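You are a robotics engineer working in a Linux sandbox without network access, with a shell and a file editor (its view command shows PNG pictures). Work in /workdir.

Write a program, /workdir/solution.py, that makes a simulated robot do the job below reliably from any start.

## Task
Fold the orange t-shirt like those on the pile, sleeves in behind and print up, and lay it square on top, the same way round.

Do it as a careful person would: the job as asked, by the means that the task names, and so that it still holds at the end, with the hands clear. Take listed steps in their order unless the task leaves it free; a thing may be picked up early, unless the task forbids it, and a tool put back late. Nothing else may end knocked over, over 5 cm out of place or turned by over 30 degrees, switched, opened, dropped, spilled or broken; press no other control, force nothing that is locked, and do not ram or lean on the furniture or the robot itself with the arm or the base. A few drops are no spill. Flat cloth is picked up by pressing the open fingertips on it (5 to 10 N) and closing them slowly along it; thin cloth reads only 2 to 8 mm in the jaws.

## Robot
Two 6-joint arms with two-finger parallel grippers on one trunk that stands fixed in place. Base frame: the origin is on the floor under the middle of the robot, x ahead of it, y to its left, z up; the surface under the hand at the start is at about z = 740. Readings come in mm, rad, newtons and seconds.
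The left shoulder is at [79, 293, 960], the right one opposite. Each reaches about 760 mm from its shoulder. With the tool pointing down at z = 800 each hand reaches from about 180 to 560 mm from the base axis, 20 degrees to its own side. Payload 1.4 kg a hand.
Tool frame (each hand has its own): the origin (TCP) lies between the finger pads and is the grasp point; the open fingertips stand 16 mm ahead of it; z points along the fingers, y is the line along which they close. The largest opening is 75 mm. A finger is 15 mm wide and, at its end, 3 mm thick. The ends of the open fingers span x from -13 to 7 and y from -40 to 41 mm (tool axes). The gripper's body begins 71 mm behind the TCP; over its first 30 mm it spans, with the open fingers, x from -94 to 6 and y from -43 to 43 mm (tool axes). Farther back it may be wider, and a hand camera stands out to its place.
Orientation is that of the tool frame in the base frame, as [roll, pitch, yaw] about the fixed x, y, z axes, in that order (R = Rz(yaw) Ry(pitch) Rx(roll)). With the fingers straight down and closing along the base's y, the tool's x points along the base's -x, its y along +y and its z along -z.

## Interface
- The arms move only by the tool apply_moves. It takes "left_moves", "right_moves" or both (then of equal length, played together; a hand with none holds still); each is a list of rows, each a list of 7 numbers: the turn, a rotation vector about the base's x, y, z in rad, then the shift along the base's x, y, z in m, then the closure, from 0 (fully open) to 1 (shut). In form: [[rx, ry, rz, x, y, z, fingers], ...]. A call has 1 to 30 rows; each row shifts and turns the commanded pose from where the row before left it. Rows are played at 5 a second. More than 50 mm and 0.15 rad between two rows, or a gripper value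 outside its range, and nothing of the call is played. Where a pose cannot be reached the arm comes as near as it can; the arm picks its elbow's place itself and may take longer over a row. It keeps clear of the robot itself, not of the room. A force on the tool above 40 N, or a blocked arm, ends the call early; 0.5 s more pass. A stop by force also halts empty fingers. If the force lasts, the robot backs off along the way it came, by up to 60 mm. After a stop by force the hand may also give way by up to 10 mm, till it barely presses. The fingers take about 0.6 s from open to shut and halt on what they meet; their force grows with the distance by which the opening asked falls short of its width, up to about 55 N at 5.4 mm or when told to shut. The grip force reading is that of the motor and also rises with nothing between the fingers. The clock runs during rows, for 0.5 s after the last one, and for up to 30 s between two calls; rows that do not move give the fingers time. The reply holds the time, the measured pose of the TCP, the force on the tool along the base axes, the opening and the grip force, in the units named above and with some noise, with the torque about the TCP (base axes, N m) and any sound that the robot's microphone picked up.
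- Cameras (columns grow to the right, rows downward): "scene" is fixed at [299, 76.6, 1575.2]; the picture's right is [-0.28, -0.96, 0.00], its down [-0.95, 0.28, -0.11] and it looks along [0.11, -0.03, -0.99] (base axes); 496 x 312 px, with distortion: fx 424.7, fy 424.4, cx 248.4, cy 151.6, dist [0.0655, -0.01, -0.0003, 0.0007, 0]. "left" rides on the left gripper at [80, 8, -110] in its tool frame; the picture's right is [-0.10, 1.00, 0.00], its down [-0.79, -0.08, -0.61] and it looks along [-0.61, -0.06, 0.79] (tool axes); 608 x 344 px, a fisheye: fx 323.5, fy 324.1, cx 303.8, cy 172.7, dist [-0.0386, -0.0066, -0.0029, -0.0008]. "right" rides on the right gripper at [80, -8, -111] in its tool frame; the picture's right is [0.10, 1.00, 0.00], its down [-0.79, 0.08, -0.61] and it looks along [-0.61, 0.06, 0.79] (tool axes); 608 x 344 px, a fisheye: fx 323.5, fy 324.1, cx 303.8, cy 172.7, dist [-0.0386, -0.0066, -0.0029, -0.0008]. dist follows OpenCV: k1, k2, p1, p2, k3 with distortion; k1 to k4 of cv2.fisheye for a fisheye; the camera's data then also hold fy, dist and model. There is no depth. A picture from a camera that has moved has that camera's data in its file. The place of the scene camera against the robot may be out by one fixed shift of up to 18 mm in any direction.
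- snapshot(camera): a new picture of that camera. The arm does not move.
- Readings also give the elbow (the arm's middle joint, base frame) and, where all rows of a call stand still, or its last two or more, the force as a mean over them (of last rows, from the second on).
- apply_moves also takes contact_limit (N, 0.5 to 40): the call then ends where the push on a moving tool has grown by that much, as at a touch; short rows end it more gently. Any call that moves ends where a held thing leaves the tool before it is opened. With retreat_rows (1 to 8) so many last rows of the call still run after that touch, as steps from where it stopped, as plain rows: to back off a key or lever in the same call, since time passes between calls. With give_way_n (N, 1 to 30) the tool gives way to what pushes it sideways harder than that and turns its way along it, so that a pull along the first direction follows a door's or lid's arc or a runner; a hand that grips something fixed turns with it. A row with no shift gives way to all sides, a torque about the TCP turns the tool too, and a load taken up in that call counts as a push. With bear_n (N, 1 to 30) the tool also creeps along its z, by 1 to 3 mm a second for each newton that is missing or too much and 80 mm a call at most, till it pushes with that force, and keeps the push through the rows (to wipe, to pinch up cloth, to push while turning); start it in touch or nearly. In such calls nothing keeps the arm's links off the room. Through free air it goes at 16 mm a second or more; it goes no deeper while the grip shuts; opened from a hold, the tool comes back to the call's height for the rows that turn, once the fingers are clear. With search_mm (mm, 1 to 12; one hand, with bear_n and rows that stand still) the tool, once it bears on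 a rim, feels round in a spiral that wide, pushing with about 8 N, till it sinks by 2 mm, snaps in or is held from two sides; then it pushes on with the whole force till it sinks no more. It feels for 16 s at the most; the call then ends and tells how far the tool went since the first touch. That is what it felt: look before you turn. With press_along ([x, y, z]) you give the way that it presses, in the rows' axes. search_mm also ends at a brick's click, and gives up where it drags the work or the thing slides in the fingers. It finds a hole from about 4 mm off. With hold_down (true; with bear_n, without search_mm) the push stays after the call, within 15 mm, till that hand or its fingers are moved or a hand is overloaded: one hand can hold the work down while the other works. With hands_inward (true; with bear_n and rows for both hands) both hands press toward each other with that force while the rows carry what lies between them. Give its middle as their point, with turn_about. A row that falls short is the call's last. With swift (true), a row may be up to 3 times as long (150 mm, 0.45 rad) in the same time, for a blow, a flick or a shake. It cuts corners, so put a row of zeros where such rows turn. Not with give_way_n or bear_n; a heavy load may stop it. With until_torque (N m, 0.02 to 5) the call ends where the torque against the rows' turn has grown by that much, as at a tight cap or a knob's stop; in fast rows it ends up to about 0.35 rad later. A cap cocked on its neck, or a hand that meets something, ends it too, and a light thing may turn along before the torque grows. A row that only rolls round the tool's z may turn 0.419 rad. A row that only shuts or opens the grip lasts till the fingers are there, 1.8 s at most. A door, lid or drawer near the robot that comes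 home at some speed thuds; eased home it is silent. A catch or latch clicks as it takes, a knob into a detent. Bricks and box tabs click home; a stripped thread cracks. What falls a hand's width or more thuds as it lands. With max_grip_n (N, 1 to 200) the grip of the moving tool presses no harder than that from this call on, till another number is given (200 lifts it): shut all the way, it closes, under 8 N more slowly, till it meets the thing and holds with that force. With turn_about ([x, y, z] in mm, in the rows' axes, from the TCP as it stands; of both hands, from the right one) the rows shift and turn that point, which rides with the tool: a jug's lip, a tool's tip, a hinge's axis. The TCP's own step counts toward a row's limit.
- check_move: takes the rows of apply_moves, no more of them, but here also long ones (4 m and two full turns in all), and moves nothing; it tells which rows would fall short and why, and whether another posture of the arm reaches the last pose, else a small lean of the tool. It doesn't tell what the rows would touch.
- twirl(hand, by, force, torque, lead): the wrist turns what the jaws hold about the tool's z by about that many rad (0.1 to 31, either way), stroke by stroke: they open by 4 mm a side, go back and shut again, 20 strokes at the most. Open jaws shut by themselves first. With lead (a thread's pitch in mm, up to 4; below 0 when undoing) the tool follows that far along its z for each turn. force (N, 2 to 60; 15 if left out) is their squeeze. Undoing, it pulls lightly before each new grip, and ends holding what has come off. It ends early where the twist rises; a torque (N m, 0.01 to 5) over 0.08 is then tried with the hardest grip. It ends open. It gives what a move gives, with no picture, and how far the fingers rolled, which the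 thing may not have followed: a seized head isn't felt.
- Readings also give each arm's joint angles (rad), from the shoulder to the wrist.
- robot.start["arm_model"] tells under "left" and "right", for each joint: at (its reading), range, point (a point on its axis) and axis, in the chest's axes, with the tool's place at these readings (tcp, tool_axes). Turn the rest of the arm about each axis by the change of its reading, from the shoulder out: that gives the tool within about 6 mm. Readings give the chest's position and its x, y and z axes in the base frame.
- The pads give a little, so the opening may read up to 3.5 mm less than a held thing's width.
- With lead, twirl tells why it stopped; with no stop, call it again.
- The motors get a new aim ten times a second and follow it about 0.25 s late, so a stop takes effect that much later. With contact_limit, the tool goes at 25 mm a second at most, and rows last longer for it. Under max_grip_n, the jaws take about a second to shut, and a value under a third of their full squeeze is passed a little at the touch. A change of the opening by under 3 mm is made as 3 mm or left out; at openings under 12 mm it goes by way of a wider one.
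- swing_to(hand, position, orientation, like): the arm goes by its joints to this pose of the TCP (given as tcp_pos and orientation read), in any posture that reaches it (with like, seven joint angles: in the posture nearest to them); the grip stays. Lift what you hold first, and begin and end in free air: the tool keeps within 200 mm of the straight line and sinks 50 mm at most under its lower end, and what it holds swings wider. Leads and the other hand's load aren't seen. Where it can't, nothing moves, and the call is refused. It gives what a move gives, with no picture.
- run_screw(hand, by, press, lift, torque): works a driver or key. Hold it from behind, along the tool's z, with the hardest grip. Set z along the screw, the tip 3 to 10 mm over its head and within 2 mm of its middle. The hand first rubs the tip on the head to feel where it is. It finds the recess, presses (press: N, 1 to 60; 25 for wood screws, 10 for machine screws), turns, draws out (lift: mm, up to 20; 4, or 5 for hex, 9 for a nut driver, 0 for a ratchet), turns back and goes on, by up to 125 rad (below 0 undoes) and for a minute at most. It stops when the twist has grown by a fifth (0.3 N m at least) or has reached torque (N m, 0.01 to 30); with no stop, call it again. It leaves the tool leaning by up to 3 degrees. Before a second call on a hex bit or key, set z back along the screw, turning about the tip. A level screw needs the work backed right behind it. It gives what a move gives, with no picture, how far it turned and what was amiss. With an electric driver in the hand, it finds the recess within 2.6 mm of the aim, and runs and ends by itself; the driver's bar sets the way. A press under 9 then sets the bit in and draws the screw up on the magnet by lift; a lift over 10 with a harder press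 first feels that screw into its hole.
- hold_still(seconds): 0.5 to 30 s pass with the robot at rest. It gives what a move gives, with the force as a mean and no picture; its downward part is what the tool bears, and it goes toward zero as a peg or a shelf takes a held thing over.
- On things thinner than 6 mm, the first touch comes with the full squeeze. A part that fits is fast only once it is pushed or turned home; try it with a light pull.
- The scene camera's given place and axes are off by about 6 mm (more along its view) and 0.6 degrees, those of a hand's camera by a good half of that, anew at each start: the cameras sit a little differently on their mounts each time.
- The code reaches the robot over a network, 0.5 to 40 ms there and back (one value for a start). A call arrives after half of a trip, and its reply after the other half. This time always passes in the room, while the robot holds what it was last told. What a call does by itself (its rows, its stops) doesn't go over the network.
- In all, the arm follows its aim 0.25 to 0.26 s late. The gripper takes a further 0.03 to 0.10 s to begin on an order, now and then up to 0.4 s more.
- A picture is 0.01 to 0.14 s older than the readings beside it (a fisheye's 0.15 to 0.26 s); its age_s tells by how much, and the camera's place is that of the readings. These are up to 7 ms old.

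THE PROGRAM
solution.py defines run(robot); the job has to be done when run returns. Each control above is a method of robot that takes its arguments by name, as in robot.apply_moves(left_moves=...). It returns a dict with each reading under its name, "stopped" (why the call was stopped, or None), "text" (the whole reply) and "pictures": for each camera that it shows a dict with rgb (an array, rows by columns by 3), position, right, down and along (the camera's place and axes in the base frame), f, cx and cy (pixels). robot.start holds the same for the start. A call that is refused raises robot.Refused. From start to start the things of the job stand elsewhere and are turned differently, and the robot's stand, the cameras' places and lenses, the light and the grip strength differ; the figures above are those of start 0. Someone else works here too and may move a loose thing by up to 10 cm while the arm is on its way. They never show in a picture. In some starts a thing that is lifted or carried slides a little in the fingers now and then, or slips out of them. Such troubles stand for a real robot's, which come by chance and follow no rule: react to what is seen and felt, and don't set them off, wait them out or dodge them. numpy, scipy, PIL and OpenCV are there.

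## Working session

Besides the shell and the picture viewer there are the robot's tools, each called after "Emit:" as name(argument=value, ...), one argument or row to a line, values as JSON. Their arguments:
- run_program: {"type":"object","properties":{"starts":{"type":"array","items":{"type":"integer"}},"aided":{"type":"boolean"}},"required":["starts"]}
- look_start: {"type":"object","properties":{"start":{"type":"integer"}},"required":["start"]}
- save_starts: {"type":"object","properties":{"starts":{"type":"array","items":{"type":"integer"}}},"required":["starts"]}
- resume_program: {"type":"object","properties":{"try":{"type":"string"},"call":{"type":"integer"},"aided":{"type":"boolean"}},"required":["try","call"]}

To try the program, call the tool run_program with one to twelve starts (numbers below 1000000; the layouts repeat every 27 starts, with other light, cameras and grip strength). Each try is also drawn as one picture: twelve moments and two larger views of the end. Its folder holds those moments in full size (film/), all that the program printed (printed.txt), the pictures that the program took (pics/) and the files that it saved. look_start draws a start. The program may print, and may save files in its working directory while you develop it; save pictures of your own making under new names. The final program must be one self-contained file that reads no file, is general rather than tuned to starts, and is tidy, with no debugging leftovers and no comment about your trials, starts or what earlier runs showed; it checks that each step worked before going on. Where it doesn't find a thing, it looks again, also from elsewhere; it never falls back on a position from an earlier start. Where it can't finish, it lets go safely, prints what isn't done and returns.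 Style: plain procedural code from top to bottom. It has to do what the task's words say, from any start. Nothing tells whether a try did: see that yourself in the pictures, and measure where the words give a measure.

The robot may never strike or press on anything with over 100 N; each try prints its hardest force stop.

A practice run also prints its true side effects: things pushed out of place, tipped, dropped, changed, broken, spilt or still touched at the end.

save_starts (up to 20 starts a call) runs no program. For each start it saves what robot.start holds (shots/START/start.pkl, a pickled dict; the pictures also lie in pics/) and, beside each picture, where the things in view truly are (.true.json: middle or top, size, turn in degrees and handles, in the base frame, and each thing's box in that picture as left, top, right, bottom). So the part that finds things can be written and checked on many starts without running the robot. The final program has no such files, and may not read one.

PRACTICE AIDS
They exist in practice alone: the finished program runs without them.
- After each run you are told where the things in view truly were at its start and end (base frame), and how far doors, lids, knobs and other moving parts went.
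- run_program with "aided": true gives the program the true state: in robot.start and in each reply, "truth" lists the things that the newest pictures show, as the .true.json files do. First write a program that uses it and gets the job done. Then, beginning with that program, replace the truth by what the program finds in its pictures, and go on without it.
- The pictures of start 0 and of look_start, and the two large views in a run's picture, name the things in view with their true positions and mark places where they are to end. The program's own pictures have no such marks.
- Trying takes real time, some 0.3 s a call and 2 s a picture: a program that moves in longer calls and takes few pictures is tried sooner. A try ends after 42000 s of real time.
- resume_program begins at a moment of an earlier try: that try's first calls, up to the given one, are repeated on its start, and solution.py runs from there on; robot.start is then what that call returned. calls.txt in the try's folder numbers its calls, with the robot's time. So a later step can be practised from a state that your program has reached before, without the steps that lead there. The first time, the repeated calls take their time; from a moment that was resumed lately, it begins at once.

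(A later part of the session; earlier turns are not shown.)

View /workdir/tmp/m0.png

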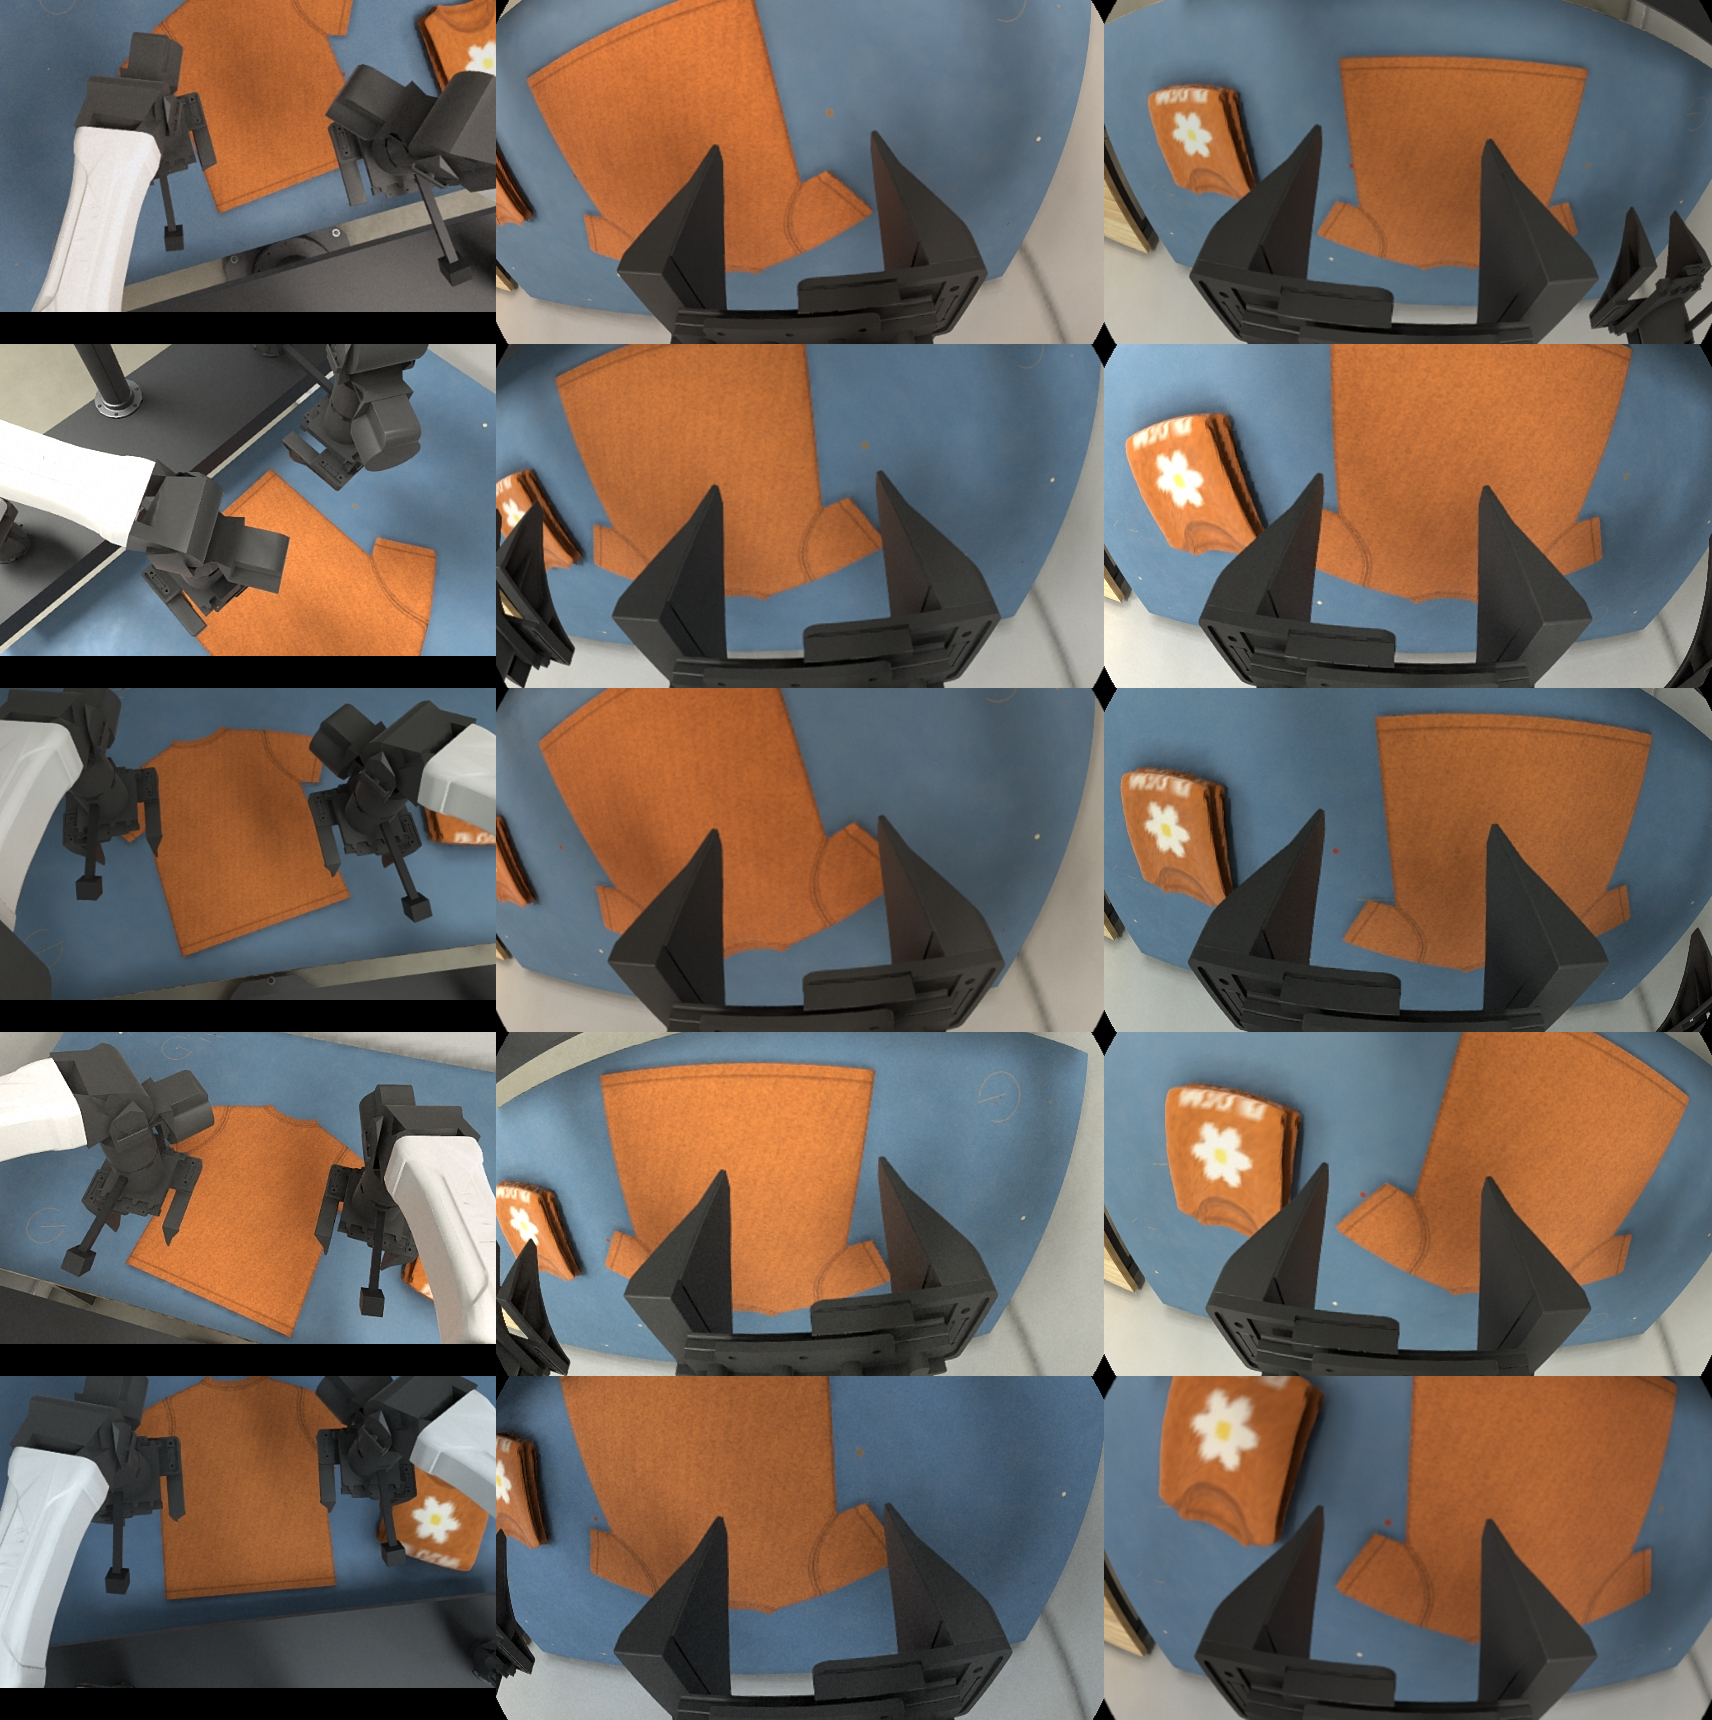

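View /workdir/tmp/m1.png

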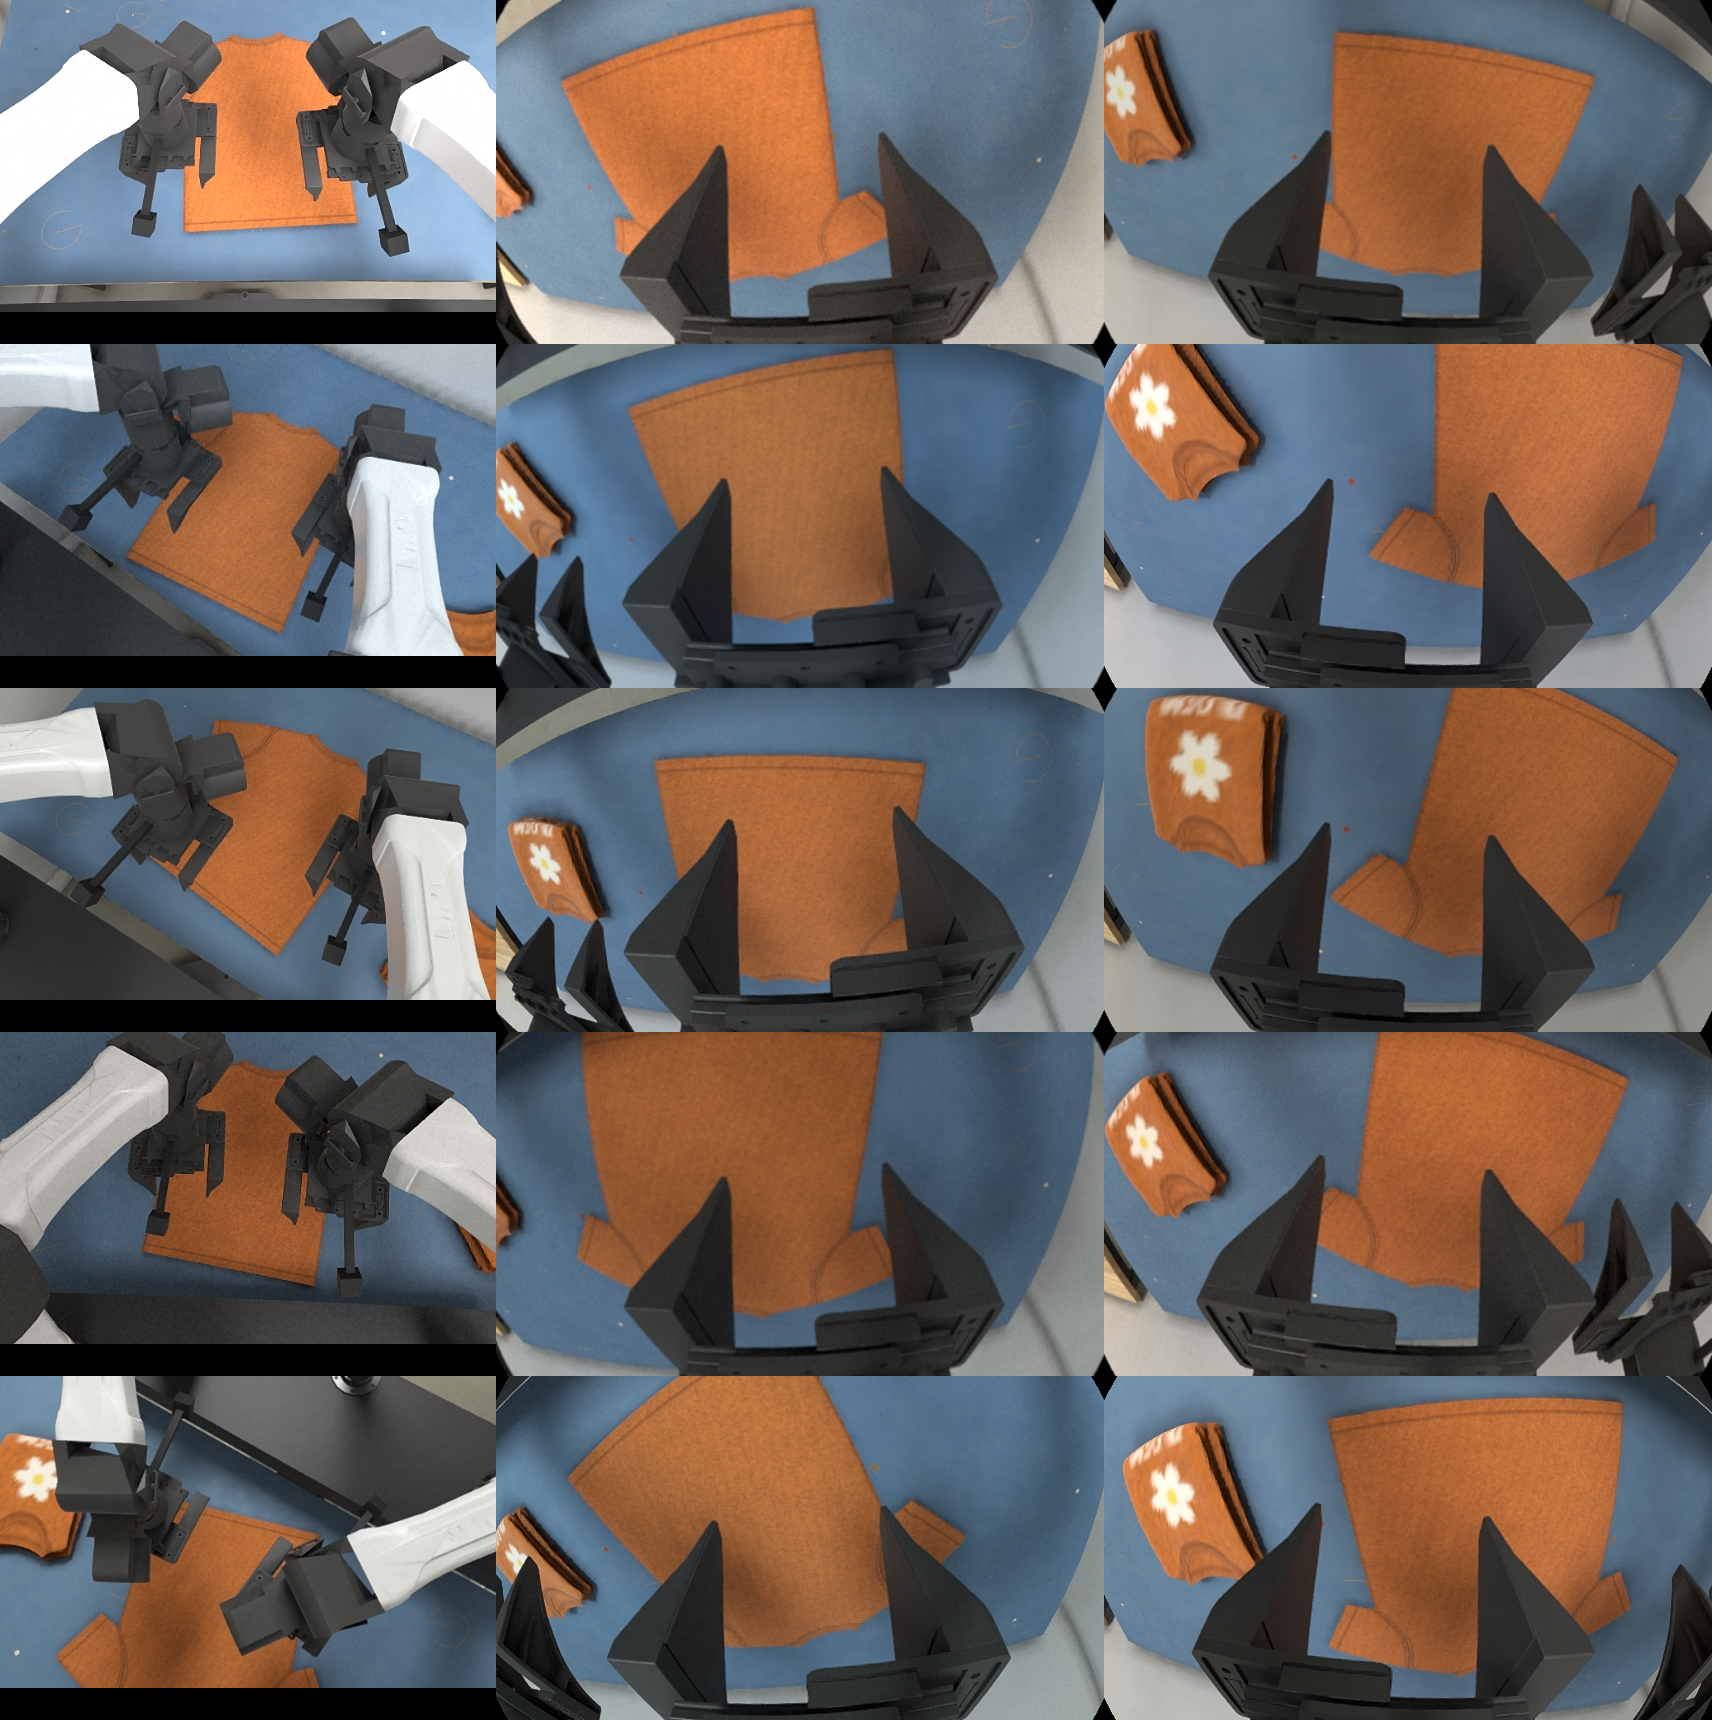

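```bash
mkdir -p /workdir/dev; cd /workdir/dev; cat > kin.py <<'EOF'
import pickle, numpy as np
from scipy.spatial.transform import Rotation as Rot
s=pickle.load(open('/workdir/shots/0/start.pkl','rb'))
M=s['arm_model']
def fk(side,q,allpts=False):
    m=M[side]; R=np.eye(3); t=np.zeros(3); pts=[]
    for i in range(7):
        a=np.array(m['axis'][i]); p=np.array(m['point'][i])
        pts.append(R@p+t+[0,0,960])
        if np.linalg.norm(a)<.5: continue
        Ri=Rot.from_rotvec(a/np.linalg.norm(a)*(q[i]-m['at'][i])).as_matrix()
        t=t+R@(p-Ri@p); R=R@Ri
    P=R@np.array(m['tcp'])+t+[0,0,960]; A=R@np.array(m['tool_axes']).T
    return (P,A,pts) if allpts else (P,A)
if __name__=='__main__':
    np.set_printoptions(precision=3,suppress=True)
    for side in M:
        P,A,pts=fk(side,[0,0,0,np.pi/2,0,np.pi/2,0],True)
        print(side,P,'\n',A,'\n',np.array(pts))
    for i in range(14):
        t=pickle.load(open(f'/workdir/shots/{i}/start.pkl','rb'))
        print(i,t['chest position'],t['arm_model']['left']['point'][0],t['arm_model']['right']['point'][0],np.array(fk('left',t['left_joint angles'])[0])-t['left_tcp_pos'], t['pictures']['scene']['position'],t['pictures']['scene']['along'],t['pictures']['scene']['f'],t['pictures']['left']['f'],t['pictures']['left']['rgb'].shape,t['pictures']['scene']['rgb'].shape)
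EOF
python3 kin.py; cat ../shots/0/pics/000_right.true.json;  cat ../shots/5/pics/000_right.true.json
```

```text
left [ 565.293  300.02  1240.076] 
 [[ 0.  0.  1.]
 [-0.  1. -0.]
 [-1.  0.  0.]] 
 [[  60.     300.     919.1  ]
 [  80.002  300.021  960.   ]
 [  80.002  300.021  960.   ]
 [  79.981  299.972 1223.951]
 [ 325.009  300.024 1284.034]
 [ 399.01   299.991 1323.478]
 [ 434.311  299.97  1284.041]]
right [ 565.327 -300.036 1239.943] 
 [[ 0.  0.  1.]
 [-0.  1. -0.]
 [-1.  0.  0.]] 
 [[  60.    -300.     919.1  ]
 [  80.001 -299.99   960.   ]
 [  80.001 -299.99   960.   ]
 [  80.018 -299.935 1224.006]
 [ 325.016 -299.95  1283.97 ]
 [ 399.019 -300.03  1323.432]
 [ 434.317 -300.034 1283.924]]
0 [0.1, -0.0, 960.0] [60.0, 300.0, -40.9] [60.0, -300.0, -40.9] [-0.243 -0.46   0.318] [ 299.    76.6 1575.2] [ 0.11  -0.033 -0.993] 424.7 323.5 (344, 608, 3) (312, 496, 3)
1 [0.1, -0.1, 960.1] [60.0, 300.0, -40.9] [60.0, -300.0, -40.9] [ 0.078 -0.374  0.043] [ 489.  -154.6 1521.8] [-0.279  0.269 -0.922] 424.7 323.5 (344, 608, 3) (312, 496, 3)
2 [0.0, 0.0, 959.9] [60.0, 300.0, -40.9] [60.0, -300.0, -40.9] [0.117 0.004 0.538] [ 156.6   83.4 1537.4] [ 0.355 -0.049 -0.933] 424.7 323.5 (344, 608, 3) (312, 496, 3)
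3 [0.0, 0.0, 960.1] [60.0, 300.0, -40.9] [60.0, -300.0, -40.9] [ 0.279 -0.051  0.495] [ 116.3 -132.5 1519.9] [ 0.424  0.123 -0.897] 424.7 323.5 (344, 608, 3) (312, 496, 3)
4 [0.0, 0.0, 959.9] [60.0, 300.0, -40.9] [60.0, -300.0, -40.9] [ 0.018 -0.432  0.108] [ 229.9   69.  1559.2] [ 0.127 -0.016 -0.992] 424.7 323.5 (344, 608, 3) (312, 496, 3)
5 [-0.1, -0.1, 959.9] [60.0, 300.0, -40.9] [60.0, -300.0, -40.9] [ 0.355 -0.07   0.141] [ 138.5  -35.1 1535. ] [ 0.378 -0.004 -0.926] 424.7 323.5 (344, 608, 3) (312, 496, 3)
6 [0.2, -0.0, 960.0] [60.0, 300.0, -40.9] [60.0, -300.0, -40.9] [ 0.391 -0.127  0.111] [ 127.1 -171.4 1529.7] [ 0.387  0.265 -0.883] 424.7 323.5 (344, 608, 3) (312, 496, 3)
7 [-0.1, -0.1, 959.8] [60.0, 300.0, -40.9] [60.0, -300.0, -40.9] [-0.142  0.162 -0.06 ] [ 172.3 -126.1 1549.5] [ 0.313  0.19  -0.93 ] 424.7 323.5 (344, 608, 3) (312, 496, 3)
8 [-0.1, 0.2, 960.0] [60.0, 300.0, -40.9] [60.0, -300.0, -40.9] [-0.054 -0.32   0.442] [ 139.3   30.  1545.6] [ 0.289  0.012 -0.957] 424.7 323.5 (344, 608, 3) (312, 496, 3)
9 [0.2, -0.0, 960.0] [60.0, 300.0, -40.9] [60.0, -300.0, -40.9] [-0.127  0.299  0.258] [ 391.8   39.5 1573.2] [-0.14  -0.083 -0.987] 424.7 323.5 (344, 608, 3) (312, 496, 3)
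10 [-0.2, 0.1, 960.1] [60.0, 300.0, -40.9] [60.0, -300.0, -40.9] [ 0.091 -0.186 -0.199] [ 201.4   99.4 1542.6] [ 0.249 -0.199 -0.948] 424.7 323.5 (344, 608, 3) (312, 496, 3)
11 [-0.3, -0.0, 960.0] [60.0, 300.0, -40.9] [60.0, -300.0, -40.9] [ 0.394 -0.014 -0.206] [ 130.8  146.4 1544.1] [ 0.327 -0.112 -0.938] 424.7 323.5 (344, 608, 3) (312, 496, 3)
12 [0.2, 0.2, 960.1] [60.0, 300.0, -40.9] [60.0, -300.0, -40.9] [-0.18  -0.037  0.168] [ 182.8  -29.8 1553.7] [ 0.302  0.04  -0.953] 424.7 323.5 (344, 608, 3) (312, 496, 3)
13 [0.1, 0.3, 960.0] [60.0, 300.0, -40.9] [60.0, -300.0, -40.9] [-0.164  0.01   0.291] [ 121.5 -123.7 1537.3] [ 0.335  0.052 -0.941] 424.7 323.5 (344, 608, 3) (312, 496, 3)
{"time_s": 0.0, "things": [{"name": "orange t-shirt", "centre": [529.0, -1.0, 742.0], "corners": [[284.0, 144.0, 742.0], [313.0, -188.0, 742.0], [666.0, -243.0, 743.0], [621.0, 260.0, 743.0]], "top_z": 748.0, "own_corners": [[313.0, -188.0, 742.0], [284.0, 144.0, 742.0], [621.0, 260.0, 743.0], [666.0, -243.0, 743.0]], "lies_open": 1.0, "neck": [731.0, 17.0, 742.0], "box": [216, 59, 486, 269]}]}{"time_s": 0.0, "things": [{"name": "orange t-shirt", "centre": [528.0, -52.0, 742.0], "corners": [[289.0, 104.0, 742.0], [305.0, -229.0, 742.0], [655.0, -298.0, 743.0], [631.0, 206.0, 743.0]], "top_z": 748.0, "own_corners": [[305.0, -229.0, 742.0], [289.0, 104.0, 742.0], [631.0, 206.0, 743.0], [655.0, -298.0, 743.0]], "lies_open": 1.0, "neck": [731.0, -42.0, 742.0], "box": [217, 33, 492, 276]}]}
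```

```bash
cd /workdir/dev; cat > lib0.py <<'EOF'
import time, pickle
import numpy as np, cv2
from scipy.spatial.transform import Rotation as Rot
np.set_printoptions(precision=1, suppress=True, linewidth=160)
S = {}
DOWN = np.diag([-1., 1., -1.])
def rotz(a): return Rot.from_rotvec([0,0,a]).as_matrix()
def tool(yaw=0., tilt=0., toward=0.):
    """fingers down, turned by yaw, then leaned so that they point 'tilt' toward the heading 'toward' (degrees)"""
    t=np.radians(toward)
    return Rot.from_rotvec(np.radians(tilt)*np.array([np.sin(t),-np.cos(t),0])).as_matrix()@rotz(np.radians(yaw))@DOWN
def meas(side, r=None):
    r=r or S['last']
    return np.array(r[side+'_tcp_pos'],float), Rot.from_euler('xyz', r[side+'_orientation']).as_matrix()
def init(robot):
    S['robot']=robot; S['last']=robot.start; S['t0']=time.time()
    for side in ('left','right'):
        p,R=meas(side); S[side]=[p,R,float(np.clip(1-robot.start[side+'_opening']/75,0,1))]
        if robot.start[side+'_opening']<10: S[side][2]=1.
def show(tag, r=None):
    r=r or S['last']
    out=f"{tag}: t={r['clock']:.1f} real={time.time()-S['t0']:.0f} stop={r['stopped']}"
    for side in ('left','right'):
        p,R=meas(side,r)
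        out+=f"\n   {side} p={p} err={p-S[side][0]} rerr={np.degrees(Rot.from_matrix(R@S[side][1].T).as_rotvec())} F={r[side+'_ft_force']} op={r[side+'_opening']} gf={r[side+'_finger_force']}"
    print(out)
def play(paths, **kw):
    """paths: side -> list of (p,R,g) one a row"""
    n=max(len(v) for v in paths.values())
    for k in range(0,n,30):
        args={}
        for side,v in paths.items():
            rows=[]
            for p,R,g in v[k:k+30]:
                rows.append([*Rot.from_matrix(R@S[side][1].T).as_rotvec(),*((p-S[side][0])/1000),g])
                S[side]=[np.array(p,float),R,g]
            args[side+'_moves']=[[float(x) for x in r] for r in rows]
        S['last']=S['robot'].apply_moves(**args,**kw)
        if S['last']['stopped']:
            print('STOPPED',S['last']['stopped'])
            for side in paths: S[side][0],S[side][1]=meas(side)
            break
    return S['last']
def go(left=None,right=None,step=40.,turn=0.14,rows=1,**kw):
    goals={k:v for k,v in (('left',left),('right',right)) if v is not None}
    n=rows; full={}
    for side,(p,R,g) in goals.items():
        p0,R0,g0=S[side]
        p=p0 if p is None else np.array(p,float); R=R0 if R is None else R; g=g0 if g is None else g
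        w=Rot.from_matrix(R@R0.T).as_rotvec()
        n=max(n,int(np.ceil(np.linalg.norm(p-p0)/step)),int(np.ceil(np.linalg.norm(w)/turn)))
        full[side]=(p0,R0,g0,p,w,g)
    return play({side:[(p0+(p-p0)*k/n,Rot.from_rotvec(w*k/n).as_matrix()@R0,g0+(g-g0)*k/n) for k in range(1,n+1)] for side,(p0,R0,g0,p,w,g) in full.items()},**kw)
def snap(cam,name=None):
    r=S['robot'].snapshot(camera=cam)
    if name: pickle.dump(r,open(name+'.pkl','wb'))
    return r
def truth(r=None):
    return (r or S['last']).get('truth')
EOF
cat > e1.py <<'EOF'
def run(robot):
    init(robot)
    print(robot.start.get('truth'))
    r=go(left=([250,480,950],tool(45),0),right=([250,-480,950],tool(-45),0)); show('park'); print(r['text']); print(r.keys(), r['pictures'].keys())
    snap('scene','s0'); show('snap')
    r=go(left=([255,120,800],tool(0),0.4),right=([300,-180,830],tool(90,40,90),0)); show('above')
    r=go(left=([255,120,770],None,None)); show('above2')
    r=go(left=([255,120,735],None,None),step=4,contact_limit=6); show('touch'); print(r['text'])
    snap('left');snap('right')
    r=go(left=(None,None,None),rows=5,bear_n=7); show('bear'); print(r['text'])
    r=go(left=(None,None,1.),rows=10,bear_n=7); show('pinch'); print(r['text'])
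    snap('left');snap('right')
    S['left'][0]=meas('left')[0]
    r=go(left=(S['left'][0]+[0,0,40],None,1.),step=15); show('lift')
    snap('left');snap('right')
    r=go(left=(S['left'][0]+[30,-60,60],None,1.),step=15); show('lift')
    snap('left');snap('right');snap('scene')
    r=go(left=(None,None,0.),rows=5); show('drop')
    snap('left');snap('right');print(snap('scene').get('truth'))
EOF
cat lib0.py e1.py > ../solution.py
```

```text
(no output)
```

Emit:
run_program(
  starts=[1],
  aided=true,
)

```text
start 1: the program ran to its end; ended at 23 s after 22 calls; force stops 0; side effects: none; picture: runs/003_start1/film.png
truly, at the start (base frame, mm): orange t-shirt middle [456.0, -15.0, 742.0], its own corners (two of the hem, then the upper outer ends) [[227.0, -185.0, 742.0], [222.0, 148.0, 742.0], [567.0, 239.0, 743.0], [574.0, -266.0, 743.0]], the middle of its top edge [659.0, -12.0, 742.0], 100% lying open; folded orange t-shirt middle [452.0, -388.0, 771.0], turned -83.0 degrees; folded orange t-shirt middle [464.0, -379.0, 750.0], turned -86.0 degrees
truly, at the end (base frame, mm): orange t-shirt middle [448.0, -8.0, 744.0], its own corners (two of the hem, then the upper outer ends) [[212.0, -163.0, 742.0], [243.0, 72.0, 743.0], [561.0, 243.0, 741.0], [556.0, -259.0, 742.0]], the middle of its top edge [650.0, -9.0, 742.0], 98% lying open; folded orange t-shirt middle [452.0, -388.0, 771.0], turned -83.0 degrees; folded orange t-shirt middle [464.0, -379.0, 750.0], turned -86.0 degrees
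=124 stop=None
   left p=[258.7 111.6 757.7] err=[ 1.2 -7.  -1.6] rerr=[-1.8  0.3  0.2] F=[-1.6, 0.4, 10.8] op=3.5 gf=21.2
   right p=[ 296.4 -182.3  828.2] err=[-3.6 -2.3 -1.8] rerr=[-0.8  0.4 -0.5] F=[0.3, -0.3, 0.1] op=74.9 gf=0.1
clock: 18.6
left_tcp_pos: [258.7, 111.6, 757.7]
left_orientation: [-3.102, -0.003, -3.14]
left_ft_force: [-1.6, 0.4, 10.8]
left_mean force: [-1.33, 1.26, 10.04]
left_wrist_torque: [-0.06, -0.05, 0.01]
left_opening: 3.5
left_finger_force: 21.2
left_joint angles: [0.642, 0.485, 0.0, 2.215, 0.421, 1.538, 0.644]
left_elbow: [175.0, 214.1, 1193.9]
right_tcp_pos: [296.4, -182.3, 828.2]
right_orientation: [3.133, 0.684, -1.585]
right_ft_force: [0.3, -0.3, 0.1]
right_mean force: [-0.15, -0.2, 0.04]
right_wrist_torque: [0.04, -0.05, 0.0]
right_opening: 74.9
right_finger_force: 0.1
right_joint angles: [0.195, 0.073, 0.0, 2.452, 0.459, 0.902, -1.311]
right_elbow: [99.1, -291.8, 1223.0]
left joints allow a turn about the tool's z of: [2.269, -1.396]
chest position: [-0.0, -0.1, 960.1]
chest axes: [[1.0, 0.0, 0.0001], [0.0, 1.0, 0.0], [-0.0001, 0.0, 1.0]]
lift: t=19.7 real=137 stop=None
   left p=[254.3 118.7 781.3] err=[ -4.4   7.1 -16.4] rerr=[-0.3  0.6  0.2] F=[0.5, 0.3, -2.9] op=3.5 gf=21.6
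   right p=[ 296.4 -182.3  828.2] err=[-3.6 -2.3 -1.8] rerr=[-0.8  0.4 -0.5] F=[-0.7, 0.2, 0.3] op=74.9 gf=0.0
lift: t=21.5 real=155 stop=None
   left p=[286.7  59.2 846.9] err=[ -2.    7.6 -10.8] rerr=[-0.7 -0.1 -0. ] F=[-2.0, 3.0, -0.2] op=3.5 gf=21.7
   right p=[ 296.4 -182.3  828.2] err=[-3.6 -2.3 -1.8] rerr=[-0.8  0.4 -0.5] F=[0.6, -0.2, 0.1] op=74.9 gf=0.0
drop: t=23.0 real=168 stop=None
   left p=[286.3  58.8 847. ] err=[ -2.4   7.2 -10.7] rerr=[-0.8 -0.1 -0.1] F=[-2.7, 3.2, 0.2] op=74.9 gf=0.0
   right p=[ 296.4 -182.3  828.2] err=[-3.6 -2.3 -1.8] rerr=[-0.8  0.4 -0.5] F=[-0.1, 0.3, 0.4] op=74.9 gf=0.0
[{'name': 'orange t-shirt', 'centre': [448.0, -8.0, 744.0], 'corners': [[212.0, -163.0, 742.0], [546.0, -266.0, 743.0], [620.0, 145.0, 741.0], [550.0, 250.0, 742.0]], 'top_z': 779.0, 'own_corners': [[212.0, -163.0, 742.0], [243.0, 72.0, 743.0], [561.0, 243.0, 741.0], [556.0, -259.0, 742.0]], 'lies_open': 0.98, 'neck': [650.0, -9.0, 742.0]}, {'name': 'folded orange t-shirt', 'centre': [452.0, -388.0, 771.0], 'size': [189.0, 229.0, 21.0], 'yaw': -83.0, 'tilt': 0, 'foot_top_z': [761.0, 782.0]}, {'name': 'folded orange t-shirt', 'centre': [464.0, -379.0, 750.0], 'size': [189.0, 229.0, 21.0], 'yaw': -86.0, 'tilt': 0, 'foot_top_z': [738.0, 762.0]}]
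```

```bash
cd /workdir/runs/003_start1; ls . pics film; cat calls.txt | cut -c1-200; grep -v "^left_\|^right_\|^chest" printed.txt | cut -c1-300 | head -70
```

```text
.:
calls.txt
film
film.png
pics
printed.txt
s0.pkl
solution.py

film:
00_0s.png
01_3s.png
02_3s.png
03_9s.png
04_9s.png
05_19s.png
06_19s.png
07_21s.png
08_21s.png
09_23s.png
10_23s.png
11_23s.png

pics:
000_left.json
000_left.png
000_right.json
000_right.png
000_scene.json
000_scene.png
002_scene.json
002_scene.png
007_left.json
007_left.png
008_right.json
008_right.png
012_left.json
012_left.png
013_right.json
013_right.png
015_left.json
015_left.png
016_right.json
016_right.png
018_left.json
018_left.png
019_right.json
019_right.png
020_scene.json
020_scene.png
022_left.json
022_left.png
023_right.json
023_right.png
024_scene.json
024_scene.png
1 2.5 s apply_moves
2 2.5 s snapshot
3 6.7 s apply_moves
4 7.4 s apply_moves
5 9.4 s apply_moves
6 9.4 s snapshot
7 9.4 s snapshot
8 10.9 s apply_moves
9 18.6 s apply_moves
10 18.6 s snapshot
11 18.6 s snapshot
12 19.7 s apply_moves
13 19.7 s snapshot
14 19.8 s snapshot
15 21.5 s apply_moves
16 21.5 s snapshot
17 21.5 s snapshot
18 21.5 s snapshot
19 23.0 s apply_moves
20 23.0 s snapshot
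21 23.0 s snapshot
22 23.0 s snapshot
[{'name': 'orange t-shirt', 'centre': [456.0, -15.0, 742.0], 'corners': [[222.0, 148.0, 742.0], [227.0, -185.0, 742.0], [574.0, -266.0, 743.0], [567.0, 239.0, 743.0]], 'top_z': 748.0, 'own_corners': [[227.0, -185.0, 742.0], [222.0, 148.0, 742.0], [567.0, 239.0, 743.0], [574.0, -266.0, 743.0]], 'lies
park: t=2.5 real=3 stop=None
   left p=[246.5 477.1 951.2] err=[-3.5 -2.9  1.2] rerr=[0.  0.3 0.1] F=[-0.3, -1.3, 0.4] op=74.9 gf=0.1
   right p=[ 249.6 -476.9  949.8] err=[-0.4  3.1 -0.2] rerr=[-0.2  0.3  0.2] F=[-2.0, 1.5, -1.5] op=74.9 gf=0.2
clock: 2.5
left joints allow a turn about the tool's z of: [2.094, -2.094]
right joints allow a turn about the tool's z of: [2.094, -2.094]
dict_keys(['stopped', 'text', 'clock', 'left_tcp_pos', 'left_orientation', 'left_ft_force', 'left_wrist_torque', 'left_opening', 'left_finger_force', 'left_joint angles', 'left_elbow', 'right_tcp_pos', 'right_orientation', 'right_ft_force', 'right_wrist_torque', 'right_opening', 'right_finger_force'
snap: t=2.5 real=3 stop=None
   left p=[246.5 477.1 951.2] err=[-3.5 -2.9  1.2] rerr=[0.  0.3 0.1] F=[-0.3, -1.3, 0.4] op=74.9 gf=0.1
   right p=[ 249.6 -476.9  949.8] err=[-0.4  3.1 -0.2] rerr=[-0.2  0.3  0.2] F=[-2.0, 1.5, -1.5] op=74.9 gf=0.2
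above: t=6.7 real=8 stop=None
   left p=[252.5 123.6 802.8] err=[-2.5  3.6  2.8] rerr=[-0.2  0.2 -0. ] F=[-2.3, 2.6, 0.9] op=45.1 gf=0.0
   right p=[ 295.8 -182.7  828.2] err=[-4.2 -2.7 -1.8] rerr=[-0.9  0.6 -0.9] F=[-0.8, -1.9, 0.4] op=74.9 gf=0.0
above2: t=7.4 real=8 stop=None
   left p=[258.8 118.5 775.6] err=[ 3.8 -1.5  5.6] rerr=[-0.5 -0.4 -0. ] F=[-0.1, 1.4, 2.1] op=45.1 gf=0.0
   right p=[ 296.2 -182.1  828.2] err=[-3.8 -2.1 -1.8] rerr=[-0.8  0.4 -0.4] F=[-2.8, -0.5, 0.9] op=74.9 gf=0.1
STOPPED stopped in row 7 (left hand): the force on the tool changed by as much as was asked; the commanded pose now lies on the row's line, as far along as the tool got
touch: t=9.4 real=19 stop=stopped in row 7 (left hand): the force on the tool changed by as much as was asked; the commanded pose now lies on the row's line, as far along as the tool got
   left p=[257.5 118.6 759.3] err=[0. 0. 0.] rerr=[0. 0. 0.] F=[0.3, 0.0, 1.3] op=45.1 gf=0.0
   right p=[ 296.4 -182.4  828.2] err=[-3.6 -2.4 -1.8] rerr=[-0.8  0.4 -0.5] F=[0.0, 0.3, -1.0] op=74.9 gf=0.1
clock: 9.4
left hand out of reach, approached as far as the arm can: row 7 (row 7: the arm would meet the robot's body; short by 4.0 mm and 0.0 rad)
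left joints allow a turn about the tool's z of: [2.094, -1.396]
stopped in row 7 (left hand): the force on the tool changed by as much as was asked; the commanded pose now lies on the row's line, as far along as the tool got
bear: t=10.9 real=35 stop=None
   left p=[257.8 118.1 758.1] err=[ 0.3 -0.5 -1.2] rerr=[-0.  -0.1  0. ] F=[-1.2, 2.2, 9.2] op=44.8 gf=0.1
   right p=[ 296.4 -182.3  828.2] err=[-3.6 -2.3 -1.8] rerr=[-0.8  0.4 -0.5] F=[0.2, -0.8, -0.7] op=74.9 gf=0.0
clock: 10.9
left joints allow a turn about the tool's z of: [2.094, -1.396]
pinch: t=18.6 real=124 stop=None
   left p=[258.7 111.6 757.7] err=[ 1.2 -7.  -1.6] rerr=[-1.8  0.3  0.2] F=[-1.6, 0.4, 10.8] op=3.5 gf=21.2
   right p=[ 296.4 -182.3  828.2] err=[-3.6 -2.3 -1.8] rerr=[-0.8  0.4 -0.5] F=[0.3, -0.3, 0.1] op=74.9 gf=0.1
clock: 18.6
left joints allow a turn about the tool's z of: [2.269, -1.396]
lift: t=19.7 real=137 stop=None
   left p=[254.3 118.7 781.3] err=[ -4.4   7.1 -16.4] rerr=[-0.3  0.6  0.2] F=[0.5, 0.3, -2.9] op=3.5 gf=21.6
   right p=[ 296.4 -182.3  828.2] err=[-3.6 -2.3 -1.8] rerr=[-0.8  0.4 -0.5] F=[-0.7, 0.2, 0.3] op=74.9 gf=0.0
lift: t=21.5 real=155 stop=None
   left p=[286.7  59.2 846.9] err=[ -2.    7.6 -10.8] rerr=[-0.7 -0.1 -0. ] F=[-2.0, 3.0, -0.2] op=3.5 gf=21.7
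   right p=[ 296.4 -182.3  828.2] err=[-3.6 -2.3 -1.8] rerr=[-0.8  0.4 -0.5] F=[0.6, -0.2, 0.1] op=74.9 gf=0.0
drop: t=23.0 real=168 stop=None
   left p=[286.3  58.8 847. ] err=[ -2.4   7.2 -10.7] rerr=[-0.8 -0.1 -0.1] F=[-2.7, 3.2, 0.2] op=74.9 gf=0.0
   right p=[ 296.4 -182.3  828.2] err=[-3.6 -2.3 -1.8] rerr=[-0.8  0.4 -0.5] F=[-0.1, 0.3, 0.4] op=74.9 gf=0.0
[{'name': 'orange t-shirt', 'centre': [448.0, -8.0, 744.0], 'corners': [[212.0, -163.0, 742.0], [546.0, -266.0, 743.0], [620.0, 145.0, 741.0], [550.0, 250.0, 742.0]], 'top_z': 779.0, 'own_corners': [[212.0, -163.0, 742.0], [243.0, 72.0, 743.0], [561.0, 243.0, 741.0], [556.0, -259.0, 742.0]], 'lies_o
```

View /workdir/runs/003_start1/film.png

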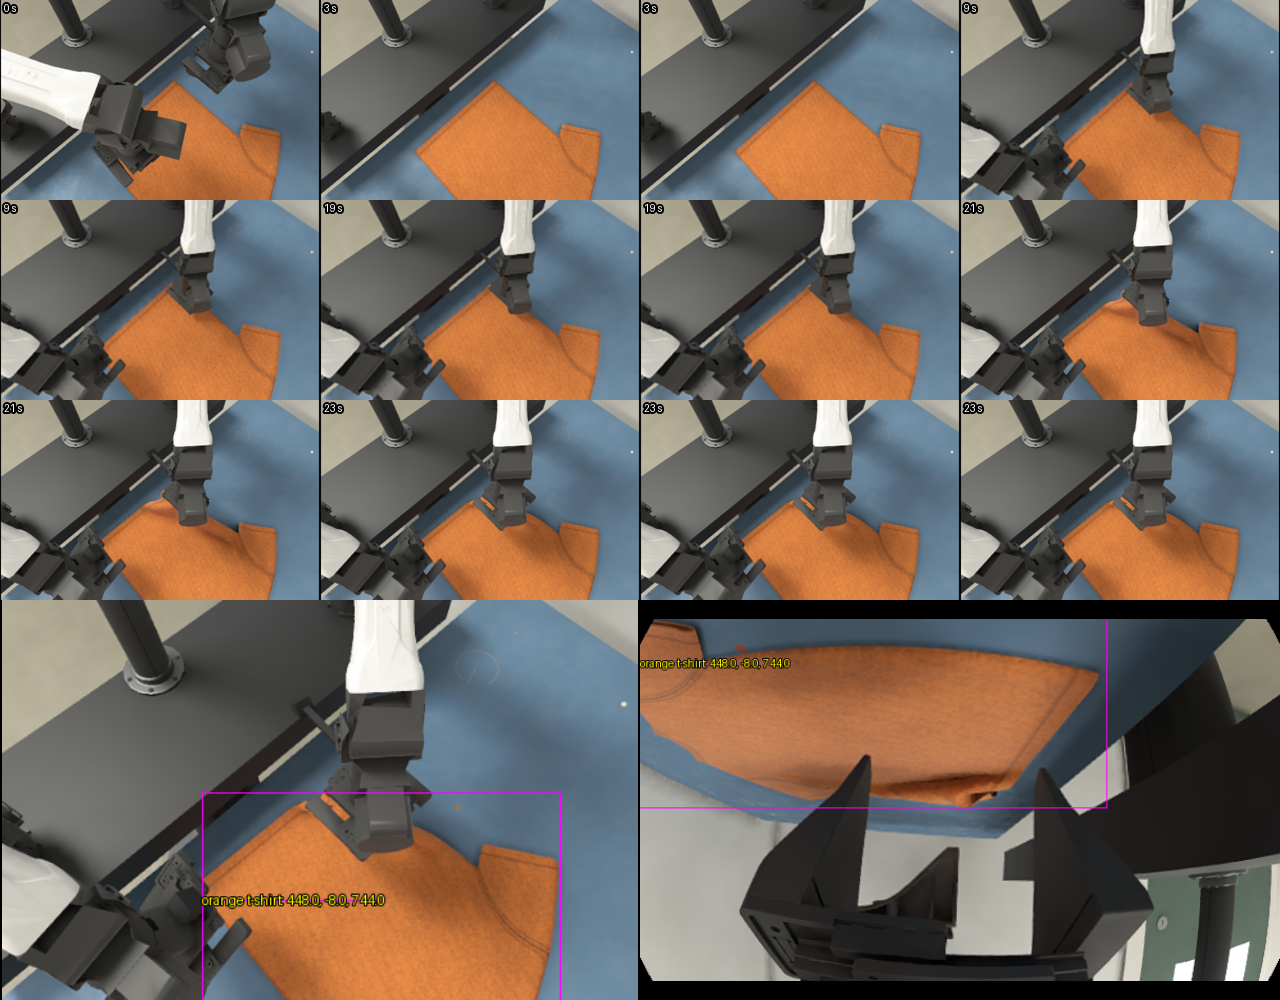

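```bash
cd /workdir; cat > dev/mont.py <<'EOF'
import sys,glob,os
from PIL import Image, ImageDraw
def mont(files,out,cols=3,scale=1.0):
    ims=[Image.open(f).convert('RGB') for f in files]
    ims=[i.resize((int(i.width*scale),int(i.height*scale)),Image.LANCZOS) for i in ims]
    w=max(i.width for i in ims); h=max(i.height for i in ims)
    W=Image.new('RGB',(w*cols,h*((len(ims)+cols-1)//cols)))
    d=ImageDraw.Draw(W)
    for k,(f,i) in enumerate(zip(files,ims)):
        x,y=w*(k%cols),h*(k//cols); W.paste(i,(x,y)); d.text((x+3,y+3),os.path.basename(f)[:-4],fill=(255,255,0))
    W.save(out)
if __name__=='__main__':
    mont(sys.argv[3:],'/workdir/tmp/m.png',int(sys.argv[1]),float(sys.argv[2]))
EOF
cd runs/003_start1/pics; python3 /workdir/dev/mont.py 2 1 007* 008* 012*  013* 015* 016* 018* 019* 2>&1 | tail -1;  python3 /workdir/dev/mont.py 2 1 007*png 008*png 012*png  013*png 015*png 016*png 018*png 019*png
```

```text
PIL.UnidentifiedImageError: cannot identify image file '007_left.json'
```

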